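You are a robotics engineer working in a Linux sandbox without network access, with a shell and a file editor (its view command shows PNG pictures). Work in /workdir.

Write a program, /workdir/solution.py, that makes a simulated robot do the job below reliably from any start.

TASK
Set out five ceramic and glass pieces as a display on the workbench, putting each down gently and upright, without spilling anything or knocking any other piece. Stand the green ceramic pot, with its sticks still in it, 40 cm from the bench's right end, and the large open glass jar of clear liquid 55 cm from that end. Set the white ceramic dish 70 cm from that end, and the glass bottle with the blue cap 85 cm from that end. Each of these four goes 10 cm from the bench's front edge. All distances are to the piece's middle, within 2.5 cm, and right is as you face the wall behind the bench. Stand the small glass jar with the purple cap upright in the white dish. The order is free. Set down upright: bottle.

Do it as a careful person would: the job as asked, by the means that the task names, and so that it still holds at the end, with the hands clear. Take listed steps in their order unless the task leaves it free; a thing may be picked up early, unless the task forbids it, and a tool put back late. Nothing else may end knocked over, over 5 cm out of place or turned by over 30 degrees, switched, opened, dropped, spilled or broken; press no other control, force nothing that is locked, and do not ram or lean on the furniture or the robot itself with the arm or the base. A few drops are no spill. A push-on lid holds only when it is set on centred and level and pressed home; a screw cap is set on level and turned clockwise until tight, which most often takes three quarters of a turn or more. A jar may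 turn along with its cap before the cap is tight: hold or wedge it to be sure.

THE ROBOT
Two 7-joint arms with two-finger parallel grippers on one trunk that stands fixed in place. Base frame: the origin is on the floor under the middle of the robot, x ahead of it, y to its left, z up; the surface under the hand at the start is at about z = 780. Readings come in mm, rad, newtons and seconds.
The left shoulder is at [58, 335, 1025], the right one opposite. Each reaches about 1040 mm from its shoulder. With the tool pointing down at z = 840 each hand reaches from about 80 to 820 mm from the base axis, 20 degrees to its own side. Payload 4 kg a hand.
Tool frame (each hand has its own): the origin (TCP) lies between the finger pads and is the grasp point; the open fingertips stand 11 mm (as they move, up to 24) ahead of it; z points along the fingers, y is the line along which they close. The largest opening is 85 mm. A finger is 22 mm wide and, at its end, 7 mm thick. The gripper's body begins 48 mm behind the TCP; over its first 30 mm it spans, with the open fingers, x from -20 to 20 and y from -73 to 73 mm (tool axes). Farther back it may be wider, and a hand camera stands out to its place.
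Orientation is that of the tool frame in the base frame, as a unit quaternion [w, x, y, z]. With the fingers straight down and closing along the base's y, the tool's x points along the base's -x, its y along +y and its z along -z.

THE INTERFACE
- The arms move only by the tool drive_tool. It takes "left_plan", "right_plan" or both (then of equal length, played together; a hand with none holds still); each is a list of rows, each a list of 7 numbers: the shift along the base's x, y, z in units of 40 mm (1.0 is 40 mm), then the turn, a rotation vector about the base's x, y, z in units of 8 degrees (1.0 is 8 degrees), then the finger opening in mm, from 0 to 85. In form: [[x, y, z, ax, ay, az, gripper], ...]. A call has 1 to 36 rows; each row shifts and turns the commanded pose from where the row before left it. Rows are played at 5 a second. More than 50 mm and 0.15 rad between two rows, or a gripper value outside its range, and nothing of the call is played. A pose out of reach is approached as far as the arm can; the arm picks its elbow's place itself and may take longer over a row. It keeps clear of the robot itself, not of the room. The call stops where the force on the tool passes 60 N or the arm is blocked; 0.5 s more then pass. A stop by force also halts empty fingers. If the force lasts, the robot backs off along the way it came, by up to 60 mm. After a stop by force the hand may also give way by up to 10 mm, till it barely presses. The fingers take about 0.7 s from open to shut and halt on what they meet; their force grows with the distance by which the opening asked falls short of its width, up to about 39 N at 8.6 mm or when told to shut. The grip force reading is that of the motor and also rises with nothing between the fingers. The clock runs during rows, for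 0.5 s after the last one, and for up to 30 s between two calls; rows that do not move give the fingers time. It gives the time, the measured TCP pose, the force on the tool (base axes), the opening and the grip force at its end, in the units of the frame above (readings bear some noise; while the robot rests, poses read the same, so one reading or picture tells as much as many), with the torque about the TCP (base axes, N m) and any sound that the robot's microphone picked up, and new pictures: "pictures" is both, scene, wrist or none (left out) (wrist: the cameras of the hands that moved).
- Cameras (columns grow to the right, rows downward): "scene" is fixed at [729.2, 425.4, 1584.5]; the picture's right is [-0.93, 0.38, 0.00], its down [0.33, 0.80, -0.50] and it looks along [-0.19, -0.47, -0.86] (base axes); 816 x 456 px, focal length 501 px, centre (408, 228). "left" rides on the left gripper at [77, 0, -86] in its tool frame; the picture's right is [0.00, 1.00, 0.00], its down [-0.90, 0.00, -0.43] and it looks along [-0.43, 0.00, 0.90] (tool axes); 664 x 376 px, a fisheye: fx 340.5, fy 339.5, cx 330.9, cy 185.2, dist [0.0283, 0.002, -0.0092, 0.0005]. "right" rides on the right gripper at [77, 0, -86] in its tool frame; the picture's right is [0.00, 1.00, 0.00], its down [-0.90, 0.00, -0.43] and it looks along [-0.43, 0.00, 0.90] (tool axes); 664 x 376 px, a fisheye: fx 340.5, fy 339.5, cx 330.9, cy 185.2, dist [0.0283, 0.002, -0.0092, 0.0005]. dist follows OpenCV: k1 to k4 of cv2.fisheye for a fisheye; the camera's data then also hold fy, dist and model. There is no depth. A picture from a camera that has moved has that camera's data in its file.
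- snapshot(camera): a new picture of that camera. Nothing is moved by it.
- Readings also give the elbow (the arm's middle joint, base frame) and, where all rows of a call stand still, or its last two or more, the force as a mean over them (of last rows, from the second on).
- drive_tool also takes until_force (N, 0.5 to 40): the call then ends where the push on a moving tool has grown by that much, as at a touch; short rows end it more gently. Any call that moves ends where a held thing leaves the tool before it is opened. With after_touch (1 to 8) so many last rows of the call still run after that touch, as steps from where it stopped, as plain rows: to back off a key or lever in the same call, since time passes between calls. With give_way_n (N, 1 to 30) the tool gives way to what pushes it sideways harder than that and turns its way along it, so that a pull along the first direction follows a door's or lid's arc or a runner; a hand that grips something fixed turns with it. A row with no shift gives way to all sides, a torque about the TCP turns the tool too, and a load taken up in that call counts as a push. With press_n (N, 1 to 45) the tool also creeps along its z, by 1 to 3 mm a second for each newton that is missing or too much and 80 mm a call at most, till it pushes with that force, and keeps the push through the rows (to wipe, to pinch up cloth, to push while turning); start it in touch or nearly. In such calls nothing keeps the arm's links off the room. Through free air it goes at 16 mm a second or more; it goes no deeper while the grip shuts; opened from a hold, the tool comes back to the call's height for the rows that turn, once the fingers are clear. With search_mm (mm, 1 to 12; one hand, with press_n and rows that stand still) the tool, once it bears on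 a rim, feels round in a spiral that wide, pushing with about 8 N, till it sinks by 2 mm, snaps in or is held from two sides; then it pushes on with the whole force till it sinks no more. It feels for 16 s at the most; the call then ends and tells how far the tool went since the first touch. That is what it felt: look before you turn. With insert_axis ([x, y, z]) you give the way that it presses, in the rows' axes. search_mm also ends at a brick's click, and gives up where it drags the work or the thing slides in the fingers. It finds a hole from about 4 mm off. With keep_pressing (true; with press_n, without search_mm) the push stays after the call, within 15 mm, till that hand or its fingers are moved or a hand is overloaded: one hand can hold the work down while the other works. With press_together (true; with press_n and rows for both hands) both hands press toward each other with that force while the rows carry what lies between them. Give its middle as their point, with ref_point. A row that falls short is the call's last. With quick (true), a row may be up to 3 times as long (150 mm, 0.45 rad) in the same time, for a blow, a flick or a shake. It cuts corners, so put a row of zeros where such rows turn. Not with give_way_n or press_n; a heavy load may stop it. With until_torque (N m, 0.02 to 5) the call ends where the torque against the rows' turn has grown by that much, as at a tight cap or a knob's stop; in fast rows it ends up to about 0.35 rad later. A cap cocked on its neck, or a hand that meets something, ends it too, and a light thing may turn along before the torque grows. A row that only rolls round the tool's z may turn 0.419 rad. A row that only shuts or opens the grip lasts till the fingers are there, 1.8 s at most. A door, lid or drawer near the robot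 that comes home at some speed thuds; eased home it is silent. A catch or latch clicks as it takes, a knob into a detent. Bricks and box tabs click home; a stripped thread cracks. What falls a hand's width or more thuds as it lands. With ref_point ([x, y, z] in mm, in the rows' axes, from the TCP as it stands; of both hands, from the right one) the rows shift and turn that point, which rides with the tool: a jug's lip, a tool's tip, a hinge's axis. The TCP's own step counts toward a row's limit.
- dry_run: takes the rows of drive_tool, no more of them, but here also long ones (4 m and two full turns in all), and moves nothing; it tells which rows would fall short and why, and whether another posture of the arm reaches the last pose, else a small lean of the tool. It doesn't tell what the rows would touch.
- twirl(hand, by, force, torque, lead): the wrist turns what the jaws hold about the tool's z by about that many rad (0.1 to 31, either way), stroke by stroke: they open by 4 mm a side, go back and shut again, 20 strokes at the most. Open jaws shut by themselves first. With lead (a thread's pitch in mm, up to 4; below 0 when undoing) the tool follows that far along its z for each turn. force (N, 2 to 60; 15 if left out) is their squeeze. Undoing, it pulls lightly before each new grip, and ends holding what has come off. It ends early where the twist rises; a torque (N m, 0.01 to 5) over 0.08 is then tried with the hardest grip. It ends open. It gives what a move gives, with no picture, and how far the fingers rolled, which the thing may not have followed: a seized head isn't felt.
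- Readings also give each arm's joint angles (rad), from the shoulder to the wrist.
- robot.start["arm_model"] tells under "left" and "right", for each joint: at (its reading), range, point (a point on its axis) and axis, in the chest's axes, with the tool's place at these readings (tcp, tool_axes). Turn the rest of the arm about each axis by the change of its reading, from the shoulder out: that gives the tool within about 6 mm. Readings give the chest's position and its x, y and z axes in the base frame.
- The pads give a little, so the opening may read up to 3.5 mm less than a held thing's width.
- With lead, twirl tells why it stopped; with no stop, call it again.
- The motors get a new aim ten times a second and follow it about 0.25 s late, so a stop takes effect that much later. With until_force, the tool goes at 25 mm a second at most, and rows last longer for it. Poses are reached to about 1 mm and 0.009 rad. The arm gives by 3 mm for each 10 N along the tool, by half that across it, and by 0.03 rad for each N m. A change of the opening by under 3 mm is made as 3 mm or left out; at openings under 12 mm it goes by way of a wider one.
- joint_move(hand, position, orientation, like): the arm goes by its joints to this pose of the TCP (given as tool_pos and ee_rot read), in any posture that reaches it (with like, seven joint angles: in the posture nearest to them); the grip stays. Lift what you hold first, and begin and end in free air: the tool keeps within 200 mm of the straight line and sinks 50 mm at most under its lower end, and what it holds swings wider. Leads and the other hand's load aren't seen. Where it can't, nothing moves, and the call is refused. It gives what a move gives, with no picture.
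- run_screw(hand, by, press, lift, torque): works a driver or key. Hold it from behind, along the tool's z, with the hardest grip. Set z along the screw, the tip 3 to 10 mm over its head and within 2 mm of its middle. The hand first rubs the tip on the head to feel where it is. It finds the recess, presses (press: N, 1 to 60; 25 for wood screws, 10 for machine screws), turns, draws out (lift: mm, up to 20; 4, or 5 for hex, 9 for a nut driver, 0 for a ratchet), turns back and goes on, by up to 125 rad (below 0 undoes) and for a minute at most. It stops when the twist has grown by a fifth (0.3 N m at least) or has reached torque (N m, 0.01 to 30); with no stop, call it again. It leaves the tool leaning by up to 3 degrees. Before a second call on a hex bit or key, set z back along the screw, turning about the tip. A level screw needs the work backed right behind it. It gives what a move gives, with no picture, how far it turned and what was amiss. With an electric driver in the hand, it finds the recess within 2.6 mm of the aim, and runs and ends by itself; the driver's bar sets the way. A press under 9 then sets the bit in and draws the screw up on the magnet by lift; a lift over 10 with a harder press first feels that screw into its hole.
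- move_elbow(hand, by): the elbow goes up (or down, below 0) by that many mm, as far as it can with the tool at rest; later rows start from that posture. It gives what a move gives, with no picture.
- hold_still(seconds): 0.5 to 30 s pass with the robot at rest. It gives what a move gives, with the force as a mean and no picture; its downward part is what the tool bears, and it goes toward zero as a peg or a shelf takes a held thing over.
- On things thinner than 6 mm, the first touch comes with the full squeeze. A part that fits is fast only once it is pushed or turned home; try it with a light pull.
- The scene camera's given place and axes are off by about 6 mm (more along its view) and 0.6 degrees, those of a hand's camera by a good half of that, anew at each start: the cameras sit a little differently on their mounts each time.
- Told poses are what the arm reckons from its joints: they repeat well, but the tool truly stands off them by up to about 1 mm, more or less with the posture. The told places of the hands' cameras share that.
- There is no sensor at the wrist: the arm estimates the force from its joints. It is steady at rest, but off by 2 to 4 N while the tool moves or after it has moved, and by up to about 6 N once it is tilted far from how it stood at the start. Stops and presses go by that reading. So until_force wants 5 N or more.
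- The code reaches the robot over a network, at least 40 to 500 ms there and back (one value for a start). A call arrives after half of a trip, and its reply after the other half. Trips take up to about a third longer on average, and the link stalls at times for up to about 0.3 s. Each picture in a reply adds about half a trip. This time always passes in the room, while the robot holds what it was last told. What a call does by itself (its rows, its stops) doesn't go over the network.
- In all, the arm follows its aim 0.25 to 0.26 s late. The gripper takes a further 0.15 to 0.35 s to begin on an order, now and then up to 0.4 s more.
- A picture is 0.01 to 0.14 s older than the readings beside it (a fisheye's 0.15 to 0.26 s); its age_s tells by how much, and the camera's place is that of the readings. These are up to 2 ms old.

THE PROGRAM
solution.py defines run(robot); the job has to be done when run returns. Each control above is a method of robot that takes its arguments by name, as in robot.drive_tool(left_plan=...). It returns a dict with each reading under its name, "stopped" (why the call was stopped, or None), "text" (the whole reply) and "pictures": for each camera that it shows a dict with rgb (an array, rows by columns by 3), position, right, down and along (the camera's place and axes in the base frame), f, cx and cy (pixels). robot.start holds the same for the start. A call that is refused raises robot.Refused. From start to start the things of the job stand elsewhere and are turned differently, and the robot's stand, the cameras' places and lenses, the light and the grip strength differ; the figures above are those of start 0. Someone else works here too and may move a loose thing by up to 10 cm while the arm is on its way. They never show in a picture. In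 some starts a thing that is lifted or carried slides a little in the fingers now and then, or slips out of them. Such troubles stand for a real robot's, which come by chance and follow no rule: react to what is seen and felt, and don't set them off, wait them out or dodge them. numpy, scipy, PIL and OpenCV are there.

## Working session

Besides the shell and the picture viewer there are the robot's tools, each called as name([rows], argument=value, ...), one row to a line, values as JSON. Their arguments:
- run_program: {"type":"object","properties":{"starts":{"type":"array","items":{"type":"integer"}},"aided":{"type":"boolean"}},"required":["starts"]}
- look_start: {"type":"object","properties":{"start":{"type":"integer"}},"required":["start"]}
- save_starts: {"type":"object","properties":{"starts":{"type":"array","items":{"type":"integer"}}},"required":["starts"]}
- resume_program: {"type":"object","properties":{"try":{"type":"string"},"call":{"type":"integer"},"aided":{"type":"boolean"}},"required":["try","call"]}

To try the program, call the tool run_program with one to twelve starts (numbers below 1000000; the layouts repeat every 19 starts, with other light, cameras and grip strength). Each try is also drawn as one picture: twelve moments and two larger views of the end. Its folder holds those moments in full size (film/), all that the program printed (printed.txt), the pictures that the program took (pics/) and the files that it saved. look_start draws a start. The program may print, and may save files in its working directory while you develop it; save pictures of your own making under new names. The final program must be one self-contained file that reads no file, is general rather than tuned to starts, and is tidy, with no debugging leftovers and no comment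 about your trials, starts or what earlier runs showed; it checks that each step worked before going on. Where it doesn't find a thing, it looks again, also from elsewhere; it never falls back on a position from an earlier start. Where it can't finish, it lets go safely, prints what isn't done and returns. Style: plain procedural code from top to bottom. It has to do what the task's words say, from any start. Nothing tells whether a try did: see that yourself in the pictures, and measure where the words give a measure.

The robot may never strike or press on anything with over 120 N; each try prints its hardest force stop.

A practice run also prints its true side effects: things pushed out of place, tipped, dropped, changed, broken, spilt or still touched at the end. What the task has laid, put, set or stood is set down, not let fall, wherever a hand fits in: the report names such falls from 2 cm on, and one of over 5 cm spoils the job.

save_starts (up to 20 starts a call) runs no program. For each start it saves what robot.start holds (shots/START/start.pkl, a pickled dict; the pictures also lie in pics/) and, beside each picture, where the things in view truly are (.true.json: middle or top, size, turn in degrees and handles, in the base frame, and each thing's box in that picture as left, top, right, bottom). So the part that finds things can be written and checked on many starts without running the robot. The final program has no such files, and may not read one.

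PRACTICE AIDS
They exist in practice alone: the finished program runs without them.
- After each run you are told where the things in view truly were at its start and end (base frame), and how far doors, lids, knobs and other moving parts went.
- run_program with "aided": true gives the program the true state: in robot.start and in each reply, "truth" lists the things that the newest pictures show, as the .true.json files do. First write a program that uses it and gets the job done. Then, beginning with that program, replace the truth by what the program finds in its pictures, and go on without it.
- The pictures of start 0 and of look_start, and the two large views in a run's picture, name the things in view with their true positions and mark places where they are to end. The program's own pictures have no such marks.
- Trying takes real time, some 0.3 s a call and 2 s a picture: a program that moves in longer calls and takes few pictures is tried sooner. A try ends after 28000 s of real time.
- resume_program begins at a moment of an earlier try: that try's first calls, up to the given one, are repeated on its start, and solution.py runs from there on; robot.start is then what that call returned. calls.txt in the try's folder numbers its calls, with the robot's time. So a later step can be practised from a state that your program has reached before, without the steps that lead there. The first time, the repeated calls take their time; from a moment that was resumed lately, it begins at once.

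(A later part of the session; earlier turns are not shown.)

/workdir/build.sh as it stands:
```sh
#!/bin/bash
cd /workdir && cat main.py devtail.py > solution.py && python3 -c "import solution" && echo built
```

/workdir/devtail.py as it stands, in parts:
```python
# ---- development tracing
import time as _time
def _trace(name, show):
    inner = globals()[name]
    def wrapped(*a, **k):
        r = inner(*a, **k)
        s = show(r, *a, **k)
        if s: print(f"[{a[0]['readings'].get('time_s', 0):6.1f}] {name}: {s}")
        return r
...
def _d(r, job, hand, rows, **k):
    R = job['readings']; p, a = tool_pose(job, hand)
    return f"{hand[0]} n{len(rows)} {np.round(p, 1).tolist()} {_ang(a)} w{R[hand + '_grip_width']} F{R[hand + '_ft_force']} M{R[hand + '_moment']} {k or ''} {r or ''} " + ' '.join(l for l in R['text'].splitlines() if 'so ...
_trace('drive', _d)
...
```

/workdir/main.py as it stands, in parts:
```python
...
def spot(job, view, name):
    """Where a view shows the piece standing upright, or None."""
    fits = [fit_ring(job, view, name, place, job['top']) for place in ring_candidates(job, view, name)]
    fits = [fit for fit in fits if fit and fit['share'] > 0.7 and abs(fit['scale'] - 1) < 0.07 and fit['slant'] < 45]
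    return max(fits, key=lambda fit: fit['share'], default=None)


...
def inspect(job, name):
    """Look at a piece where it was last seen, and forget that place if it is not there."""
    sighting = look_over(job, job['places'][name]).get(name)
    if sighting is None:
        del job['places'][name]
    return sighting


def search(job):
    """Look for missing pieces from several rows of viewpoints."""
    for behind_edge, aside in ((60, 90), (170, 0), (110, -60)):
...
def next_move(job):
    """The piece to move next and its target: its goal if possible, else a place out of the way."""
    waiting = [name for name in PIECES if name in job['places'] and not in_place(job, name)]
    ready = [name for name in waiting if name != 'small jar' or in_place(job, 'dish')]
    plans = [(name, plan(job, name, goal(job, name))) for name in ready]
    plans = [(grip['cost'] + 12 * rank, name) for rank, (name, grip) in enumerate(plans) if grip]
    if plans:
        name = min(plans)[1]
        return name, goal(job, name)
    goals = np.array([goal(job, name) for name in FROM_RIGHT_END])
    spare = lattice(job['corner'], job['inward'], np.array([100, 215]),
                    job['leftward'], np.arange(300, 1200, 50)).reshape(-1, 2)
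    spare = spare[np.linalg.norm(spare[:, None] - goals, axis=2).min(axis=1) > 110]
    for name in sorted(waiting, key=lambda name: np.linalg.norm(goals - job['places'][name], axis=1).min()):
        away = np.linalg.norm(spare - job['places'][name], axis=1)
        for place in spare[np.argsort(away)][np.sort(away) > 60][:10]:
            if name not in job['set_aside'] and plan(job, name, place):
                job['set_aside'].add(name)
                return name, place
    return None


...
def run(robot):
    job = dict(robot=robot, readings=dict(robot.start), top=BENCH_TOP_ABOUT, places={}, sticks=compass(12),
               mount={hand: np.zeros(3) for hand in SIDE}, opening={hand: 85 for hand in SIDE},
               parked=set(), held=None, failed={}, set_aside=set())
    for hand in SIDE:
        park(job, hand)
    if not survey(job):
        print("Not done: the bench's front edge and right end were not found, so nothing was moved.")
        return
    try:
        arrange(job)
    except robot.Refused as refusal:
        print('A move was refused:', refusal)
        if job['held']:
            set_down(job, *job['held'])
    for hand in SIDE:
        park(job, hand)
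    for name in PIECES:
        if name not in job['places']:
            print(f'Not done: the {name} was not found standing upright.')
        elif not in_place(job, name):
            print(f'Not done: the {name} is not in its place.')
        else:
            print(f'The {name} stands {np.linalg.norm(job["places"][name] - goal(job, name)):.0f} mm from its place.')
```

View /workdir/runs/008_start15/film.png

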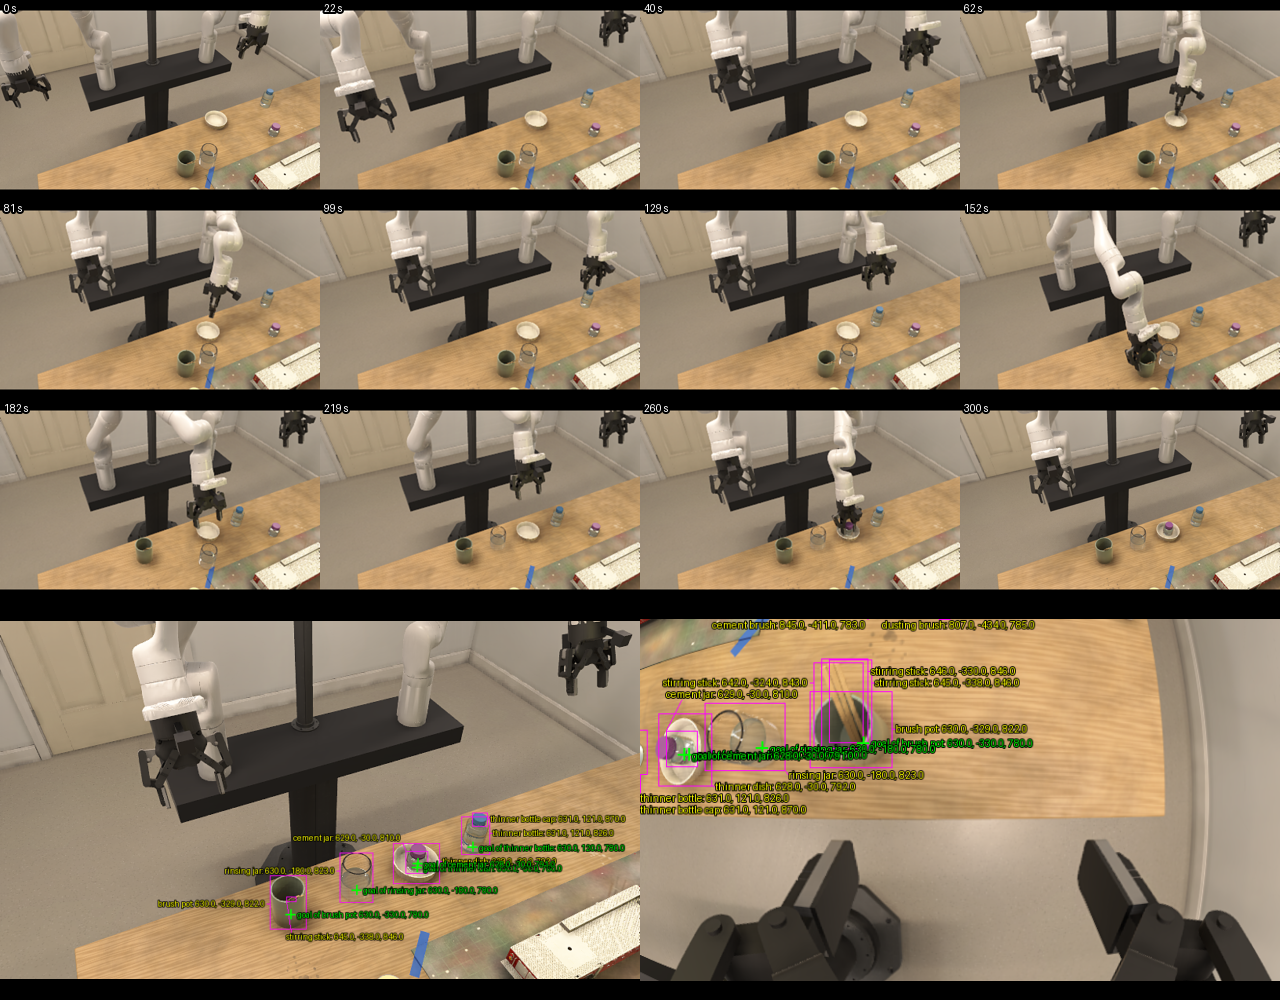

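```bash
cd /workdir && sed -e 's/stopped in row \([0-9]*\).*/STOP \1/' runs/008_start15/printed.txt | cut -c1-210 | head -120
```

```text
[  18.4] drive: r n6 [530.1, -329.8, 1070.1] y0 l25 r-0 w85.1 F[-0.7, 1.0, -0.1] M[0.02, -0.25, 0.01]   
[  22.0] drive: r n11 [642.4, -600.1, 1070.2] y-0 l25 r0 w85.1 F[0.0, 2.6, 0.4] M[-0.25, 0.06, 0.02]   
[  25.2] drive: r n10 [642.5, -350.3, 1070.2] y0 l25 r0 w85.1 F[0.5, 0.1, 0.6] M[-0.04, 0.14, 0.06]   
[  28.1] drive: r n8 [643.6, -149.3, 1069.8] y-0 l25 r0 w85.1 F[-0.2, 0.3, -1.4] M[0.05, -0.1, 0.0]   
[  34.7] drive: l n8 [642.0, 600.7, 1069.3] y0 l25 r-0 w85.1 F[-1.5, -1.1, -0.4] M[0.1, -0.4, -0.04]   
[  37.3] drive: l n7 [643.3, 429.5, 1070.1] y-0 l25 r0 w85.1 F[-1.1, -1.7, -1.4] M[0.21, -0.27, 0.04]   
[  40.2] drive: l n8 [642.7, 240.3, 1070.5] y-0 l25 r0 w85.1 F[-0.6, -0.8, -0.3] M[0.09, -0.2, 0.03]   
[  43.1] drive: l n8 [641.8, 49.6, 1069.5] y0 l25 r0 w85.1 F[-0.5, -0.4, -1.1] M[0.05, -0.24, -0.02]   
[  43.1] notice: r 
[  43.1] notice: r pot[749.8, -209.5] f780.0 s0.82 a27; jar[754.3, -114.1] f776.2 s0.96 a38;
[  43.1] notice: r pot[749.9, -209.2] f776.2 s0.83 a18; jar[754.6, -114.3] f777.7 s1.00 a16;
[  43.1] notice: l 
[  43.1] notice: l bottle[590.3, 331.7] f776.9 s0.73 a23; small jar[748.7, 231.8] f773.4 s1.00 a32;
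[  43.1] notice: l bottle[590.6, 330.6] f779.6 s1.00 a22; small jar[748.7, 231.1] f772.6 s1.00 a12;
[  43.1] notice: l pot[749.2, -208.6] f773.9 s0.83 a41; jar[754.0, -113.6] f774.6 s0.99 a30; dish[582.5, 43.5] f782.2 s0.99 a14; bottle[591.3, 330.4] f786.4 s0.99 a44; small jar[749.4, 230.7] f774.8 s1.00 a30;
[  43.1] survey: True top 776.2 corner [ 528.59086794 -729.74015469] left [1.78557214e-04 9.99999984e-01] mount {'left': array([0.74437242, 1.62502062, 2.46508043]), 'right': array([-3.71534365,  3.61951311,  2
[  43.1] next_move: ('dish', array([628.7158564 , -29.75802157]))
[  46.9] drive: l n6 [589.4, -29.3, 976.8] y-0 l25 r0 w85.1 F[0.0, -1.7, 0.4] M[0.2, -0.13, 0.12]   
[  46.9] notice: l dish[582.4, 44.1] f780.2 s0.88 a17;
[  49.3] drive: l n4 [541.9, 43.9, 976.4] y-0 l25 r-0 w85.1 F[0.1, -1.0, -1.6] M[0.2, -0.1, 0.07]   
[  49.3] notice: l dish[582.5, 43.1] f779.6 s1.00 a2;
[  53.0] drive: l n11 [547.5, 78.6, 976.0] y45 l-0 r-11 w23.7 F[-1.3, -1.1, -0.9] M[0.07, -0.26, 0.05]   
[  55.8] drive: l n10 [547.4, 78.3, 865.7] y45 l0 r-11 w23.7 F[-0.3, -0.7, -0.5] M[-0.01, -0.1, -0.03]   
[  55.8] notice: l dish[581.5, 41.1] f779.0 s0.90 a34;
[  57.7] drive: l n3 [546.6, 76.5, 867.5] y45 l-0 r-11 w23.7 F[-0.5, -1.2, -1.6] M[0.19, -0.12, 0.01]   
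[  62.1] drive: l n18 [546.3, 76.2, 810.7] y44 l0 r-11 w23.7 F[-1.1, -0.4, 0.0] M[0.0, -0.28, 0.01] {'until_force': 9}  
[  63.8] drive: l n1 [546.4, 76.2, 811.0] y44 l0 r-11 w9.1 F[-1.2, -0.5, 0.1] M[0.01, -0.28, 0.01]   
[  65.3] drive: l n1 [546.4, 76.1, 811.2] y45 l0 r-11 w4.0 F[-0.6, -0.9, 0.6] M[0.15, -0.13, -0.1]   
[  67.1] drive: l n5 [546.2, 76.9, 829.8] y45 l-0 r-11 w4.0 F[-1.1, -0.6, -2.0] M[-0.05, -0.15, -0.01]   
[  67.1] notice: l 
[  70.2] drive: l n9 [593.4, 5.5, 829.4] y45 l-0 r-11 w4.0 F[-1.0, -0.5, -1.2] M[0.05, -0.2, 0.0]   
[  70.2] notice: l 
[  74.9] drive: l n30 [593.2, 4.9, 810.9] y45 l-0 r-11 w4.0 F[-1.6, -0.4, -0.1] M[0.07, -0.2, 0.02] {'until_force': 5} STOP 17
[  77.0] drive: l n30 [593.2, 4.9, 810.9] y45 l-0 r-11 w4.0 F[-1.5, -0.5, 0.3] M[0.11, -0.16, 0.01] {'until_force': 5} STOP 7
[  78.6] drive: l n1 [593.2, 4.9, 810.8] y45 l-0 r-11 w17.9 F[-0.9, -0.7, -0.3] M[0.05, -0.17, 0.0]   
[  81.0] drive: l n8 [593.4, 4.7, 870.9] y45 l-0 r-11 w17.9 F[-1.1, -0.5, -0.7] M[-0.03, -0.2, -0.04]   
[  83.6] drive: l n9 [593.6, 5.8, 976.2] y45 l-0 r-11 w17.9 F[-1.2, 0.2, -0.4] M[-0.12, -0.17, -0.01]   
[  86.6] drive: l n11 [588.4, -30.6, 976.5] y-0 l25 r0 w84.8 F[-0.3, 0.1, -0.7] M[-0.08, -0.15, 0.08]   
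[  86.6] notice: l dish[627.4, -28.7] f779.5 s1.00 a2;
[  86.6] next_move: ('bottle', array([628.74263998, 120.24197604]))
[  89.7] drive: l n7 [587.7, 120.8, 975.5] y-0 l25 r0 w84.8 F[-0.2, -0.5, -1.1] M[0.0, -0.23, 0.14]   
[  89.7] notice: l dish[627.1, -30.4] f780.7 s1.00 a28; small jar[750.6, 231.9] f781.8 s1.00 a35;
[  92.9] drive: l n9 [552.7, 330.9, 976.8] y0 l25 r-0 w84.8 F[-1.6, -1.4, 0.8] M[0.17, -0.31, 0.04]   
[  92.9] notice: l bottle[591.0, 330.5] f779.9 s1.00 a2;
[  95.1] drive: l n4 [591.0, 329.9, 975.8] y-0 l15 r0 w65.9 F[-0.8, -0.6, -1.2] M[0.06, -0.18, -0.05]   
[  97.1] drive: l n6 [591.2, 330.0, 910.3] y-0 l15 r0 w65.9 F[-0.4, -0.5, -0.1] M[0.09, -0.2, -0.05]   
[  97.1] notice: l bottle[588.7, 330.7] f773.8 s0.98 a20;
[  99.0] drive: l n3 [588.7, 330.5, 910.3] y0 l15 r-0 w65.9 F[0.4, -1.1, -0.3] M[0.07, -0.01, 0.05]   
[ 104.8] drive: l n25 [588.5, 331.1, 832.0] y0 l15 r-0 w65.9 F[-0.2, -0.8, 0.2] M[0.04, -0.11, 0.11] {'until_force': 9}  
[ 106.2] drive: l n1 [588.7, 331.1, 832.2] y-0 l15 r-0 w52.8 F[-0.4, -0.7, 0.0] M[0.05, -0.2, 0.0]   
[ 108.1] drive: l n1 [588.7, 331.1, 832.3] y-0 l15 r-0 w46.7 F[-0.3, -0.6, 0.1] M[0.07, -0.17, 0.03]   
[ 109.9] drive: l n5 [588.9, 330.2, 849.7] y0 l15 r0 w46.7 F[-1.5, -0.8, -1.7] M[0.13, -0.33, -0.03]   
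[ 109.9] notice: l 
[ 115.0] drive: l n19 [628.1, 120.6, 849.7] y-0 l15 r0 w46.7 F[-0.8, -0.2, -2.0] M[0.01, -0.18, -0.08]   
[ 115.0] notice: l 
[ 119.4] drive: l n30 [628.9, 120.8, 832.4] y-0 l15 r0 w46.7 F[-0.5, -1.7, 0.9] M[0.14, -0.17, 0.0] {'until_force': 5} STOP 15
[ 121.6] drive: l n30 [628.8, 120.8, 832.4] y-0 l15 r0 w46.7 F[-0.7, -1.5, 1.6] M[0.11, -0.18, -0.01] {'until_force': 5} STOP 7
[ 123.0] drive: l n1 [628.8, 120.8, 832.3] y-0 l15 r0 w60.8 F[-0.7, -1.5, 0.9] M[0.11, -0.21, -0.01]   
[ 125.4] drive: l n8 [628.7, 120.5, 892.6] y-0 l15 r0 w60.8 F[-1.8, -1.3, -0.5] M[0.15, -0.39, -0.12]   
[ 127.8] drive: l n8 [628.0, 120.2, 976.8] y-0 l15 r0 w60.8 F[-1.0, -0.4, 0.1] M[0.02, -0.27, -0.05]   
[ 129.2] drive: l n3 [589.1, 121.2, 975.4] y0 l25 r-0 w84.8 F[-1.3, -0.5, -0.8] M[0.03, -0.35, 0.08]   
[ 129.2] notice: l dish[627.1, -30.5] f780.8 s1.00 a28; bottle[631.9, 121.2] f781.5 s1.00 a3; small jar[750.8, 231.6] f780.5 s1.00 a34;
[ 129.2] next_move: ('pot', array([ 628.66228923, -329.75801678]))
[ 136.4] drive: r n7 [588.6, -329.9, 976.1] y0 l25 r-0 w85.1 F[-0.5, 0.3, -0.6] M[0.11, -0.07, 0.14]   
[ 136.4] notice: r 
[ 139.1] drive: r n7 [709.3, -208.3, 976.0] y0 l25 r-0 w85.1 F[-0.5, 1.2, -0.1] M[-0.09, -0.15, 0.07]   
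[ 139.1] notice: r pot[750.7, -209.7] f779.7 s0.80 a3; jar[755.2, -112.7] f778.5 s1.00 a23;
[ 141.3] drive: r n4 [750.9, -210.0, 976.9] y15 l22 r0 w85.1 F[0.3, 1.5, -1.6] M[-0.38, -0.01, 0.04]   
[ 143.5] drive: r n7 [750.9, -210.3, 898.1] y15 l22 r0 w85.1 F[0.6, 1.6, -0.4] M[-0.2, 0.09, 0.14]   
[ 143.5] notice: r pot[749.1, -209.7] f782.5 s0.84 a14; jar[753.9, -112.1] f779.3 s1.00 a32;
[ 145.5] drive: r n3 [749.6, -209.2, 899.6] y15 l22 r-0 w85.1 F[0.5, 1.0, -1.2] M[-0.13, 0.0, 0.03]   
[ 150.3] drive: r n20 [749.0, -209.4, 838.3] y15 l22 r0 w85.1 F[0.8, 1.2, -0.8] M[-0.04, 0.09, 0.21] {'until_force': 9}  
[ 151.6] drive: r n1 [749.1, -209.4, 838.6] y15 l22 r0 w72.0 F[0.8, 1.1, -0.7] M[-0.03, 0.1, 0.21]   
[ 153.5] drive: r n1 [749.3, -209.8, 838.7] y15 l22 r-0 w64.8 F[1.1, 1.0, -1.0] M[-0.02, 0.13, 0.16]   
[ 155.3] drive: r n5 [748.5, -209.2, 855.4] y15 l22 r-0 w64.8 F[0.0, 1.1, -5.7] M[-0.08, -0.15, -0.2]   
[ 155.3] notice: r jar[753.8, -111.2] f779.5 s0.94 a42;
[ 159.2] drive: r n13 [659.2, -310.7, 856.5] y15 l22 r0 w64.8 F[1.3, 2.9, -2.8] M[-0.24, 0.27, -0.15]   
[ 159.2] notice: r 
[ 161.4] drive: r n4 [628.4, -329.1, 857.2] y15 l22 r-0 w64.8 F[1.9, 2.1, -3.2] M[-0.18, 0.32, -0.01]   
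[ 161.4] notice: r 
[ 165.8] drive: r n30 [628.3, -329.2, 839.0] y15 l22 r-0 w64.8 F[0.9, 2.0, -2.2] M[-0.23, 0.1, 0.04] {'until_force': 5} STOP 16
[ 167.8] drive: r n30 [628.6, -329.2, 839.0] y15 l22 r-0 w64.8 F[0.9, 2.0, -2.2] M[-0.22, 0.1, 0.04] {'until_force': 5} STOP 6
[ 169.4] drive: r n1 [629.2, -329.2, 839.1] y15 l22 r-0 w80.0 F[1.0, 2.1, -0.5] M[-0.25, 0.1, 0.02]   
[ 171.8] drive: r n8 [628.8, -329.5, 899.0] y15 l22 r-0 w80.0 F[0.0, 0.6, -2.0] M[0.0, -0.13, -0.23]   
[ 174.0] drive: r n7 [628.7, -329.4, 976.5] y15 l22 r-0 w80.0 F[-0.1, 1.6, -2.5] M[-0.1, -0.09, -0.14]   
[ 175.8] drive: r n5 [588.3, -328.9, 975.4] y0 l25 r0 w85.1 F[2.2, 1.9, -1.4] M[0.01, 0.22, 0.06]   
[ 175.8] notice: r pot[630.7, -328.9] f778.9 s0.74 a4;
[ 175.8] next_move: ('jar', array([ 628.68907282, -179.75801917]))
[ 179.0] drive: r n7 [588.5, -179.3, 976.1] y0 l25 r-0 w85.1 F[-0.8, -0.2, -0.8] M[0.08, -0.3, 0.25]   
[ 179.0] notice: r pot[630.7, -331.8] f779.6 s0.84 a35; dish[627.8, -27.7] f780.6 s1.00 a28;
[ 181.7] drive: r n6 [714.4, -111.5, 976.3] y0 l25 r-0 w85.1 F[-0.3, 0.7, -1.1] M[-0.04, -0.1, -0.04]   
[ 181.7] notice: r jar[755.2, -114.7] f781.2 s0.99 a3;
[ 183.8] drive: r n3 [754.7, -115.2, 976.0] y-0 l22 r0 w85.1 F[0.6, 1.1, -0.1] M[-0.19, 0.05, -0.07]   
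[ 185.9] drive: r n7 [755.2, -114.1, 900.3] y0 l22 r-0 w85.1 F[0.7, 1.2, 0.1] M[-0.14, 0.1, 0.24]   
[ 185.9] notice: r jar[754.4, -115.0] f779.8 s0.99 a14;
[ 187.9] drive: r n3 [754.7, -115.2, 900.6] y-0 l22 r0 w85.1 F[1.0, 1.6, -0.3] M[-0.15, 0.21, 0.15]   
[ 192.9] drive: r n21 [754.7, -115.2, 836.6] y-0 l22 r0 w85.1 F[0.0, 1.4, 0.2] M[-0.14, 0.01, 0.13] {'until_force': 9}  
[ 194.3] drive: r n1 [754.7, -115.2, 836.6] y-0 l22 r0 w70.1 F[0.0, 1.4, 0.1] M[-0.13, 0.02, 0.14]   
[ 196.4] drive: r n1 [754.8, -115.0, 836.7] y-0 l22 r0 w64.0 F[0.2, 1.6, 0.1] M[-0.19, 0.01, 0.14]   
[ 198.1] drive: r n5 [754.5, -115.4, 853.2] y-0 l22 r0 w64.0 F[0.1, 1.8, -4.0] M[-0.15, 0.0, -0.2]   
[ 198.1] notice: r 
[ 202.2] drive: r n13 [628.1, -178.8, 854.3] y0 l22 r-0 w64.0 F[0.7, 0.4, -3.6] M[0.17, -0.07, 0.15]   
[ 202.2] notice: r dish[626.8, -26.4] f779.8 s0.90 a43;
[ 206.7] drive: r n30 [628.5, -179.7, 836.8] y0 l22 r-0 w64.0 F[0.1, 1.0, -2.5] M[-0.02, -0.02, 0.14] {'until_force': 5} STOP 16
[ 208.7] drive: r n30 [628.9, -179.7, 836.8] y0 l22 r-0 w64.0 F[0.3, 1.0, -2.5] M[0.0, 0.0, 0.13] {'until_force': 5} STOP 6
[ 210.1] drive: r n1 [628.5, -179.3, 837.0] y0 l22 r-0 w78.4 F[0.1, 1.2, -0.8] M[-0.03, -0.05, 0.1]   
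[ 212.5] drive: r n8 [629.1, -179.3, 897.1] y0 l22 r-0 w78.4 F[-0.1, 2.3, -3.0] M[-0.29, -0.36, -0.07]   
[ 214.7] drive: r n7 [628.4, -179.1, 976.2] y0 l22 r-0 w78.4 F[0.4, 1.3, -2.2] M[-0.13, -0.06, -0.16]   
[ 216.1] drive: r n3 [588.3, -179.4, 976.1] y0 l25 r0 w85.1 F[0.5, 1.8, -1.2] M[-0.17, 0.12, -0.09]   
[ 216.1] notice: r pot[630.5, -331.7] f779.6 s0.84 a35; jar[630.2, -179.5] f781.3 s1.00 a3; dish[627.5, -27.8] f780.4 s1.00 a28;
[ 216.1] next_move: ('small jar', array([627.54516129, -27.76530715]))
[ 219.2] drive: r n7 [587.7, -26.8, 975.9] y-0 l25 r-0 w85.1 F[-0.2, -0.5, -0.5] M[0.13, -0.14, 0.09]   
[ 219.2] notice: r jar[630.4, -182.4] f778.0 s1.00 a36; dish[627.9, -29.8] f779.8 s1.00 a3; bottle[631.3, 123.0] f786.9 s1.00 a35;
[ 227.6] drive: l n12 [711.2, 231.9, 975.7] y0 l25 r-0 w84.8 F[-0.8, -1.3, -0.7] M[0.06, -0.25, 0.01]   
[ 227.6] notice: l small jar[749.2, 230.9] f779.9 s1.00 a1;
[ 229.9] drive: l n3 [748.8, 230.4, 975.7] y-0 l22 r-0 w60.8 F[-1.5, -1.7, -0.7] M[0.14, -0.24, -0.01]   
[ 232.5] drive: l n9 [749.2, 230.9, 870.7] y0 l22 r0 w60.8 F[-1.6, -1.6, 0.0] M[0.13, -0.31, 0.0]   
[ 232.5] notice: l small jar[748.3, 230.7] f775.2 s1.00 a14;
[ 234.5] drive: l n3 [748.7, 231.1, 871.3] y0 l22 r-0 w60.8 F[-1.5, -2.3, -0.5] M[0.29, -0.25, 0.01]   
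[ 239.3] drive: l n20 [748.1, 231.3, 809.6] y0 l22 r0 w60.8 F[-0.5, -1.7, 0.3] M[0.18, -0.22, 0.07] {'until_force': 9}  
```

```bash
cd /workdir && python3 - <<'EOF'
s=open('main.py').read()
s=s.replace("""    fits = [fit for fit in fits if fit and fit['share'] > 0.7 and abs(fit['scale'] - 1) < 0.07 and fit['slant'] < 45]
""","""    enough = 0.6 if name == 'pot' else 0.7
    fits = [fit for fit in fits if fit and fit['share'] > enough and abs(fit['scale'] - 1) < 0.07 and fit['slant'] < 45]
""")
s=s.replace("""        del job['places'][name]
    return sighting
""","""        del job['places'][name]
    elif sighting['slant'] < 10 and name != 'small jar':
        job['feet'].append(sighting['foot'])
        job['top'] = float(np.median(job['feet']))
    return sighting
""")
s=s.replace("parked=set(), held=None,","feet=[], parked=set(), held=None,")
s=s.replace("grip['cost'] + 12 * rank","grip['cost'] + 20 * rank")
open('main.py','w').write(s)
s=open('devtail.py').read()
s=s.replace("""        if s: print(f"[{a[0]['readings'].get('time_s', 0):6.1f}] {name}: {s}")""","""        if s: _log(f"[{a[0]['readings'].get('time_s', 0):6.1f}] {name}: {s}")""")
s=s.replace("import time as _time\n","""import builtins as _b
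def _log(s):
    with open('trace.txt', 'a') as f: f.write(s + '\\n')
def print(*a):
    _b.print(*a); _log('PRINT ' + ' '.join(map(str, a)))
""")
s=s.replace("""{r or ''} " + ' '.join(l for l in R['text'].splitlines() if 'sound' in l.lower() or 'hear' in l.lower())""","""{(r or '')[:70]} " + ' '.join(l for l in R['text'].splitlines() if not l.startswith(('left_', 'right_', 'time_s', 'chest', 'stopped')))[:200]""")
open('devtail.py','w').write(s)
EOF
./build.sh
```

```text
built
```

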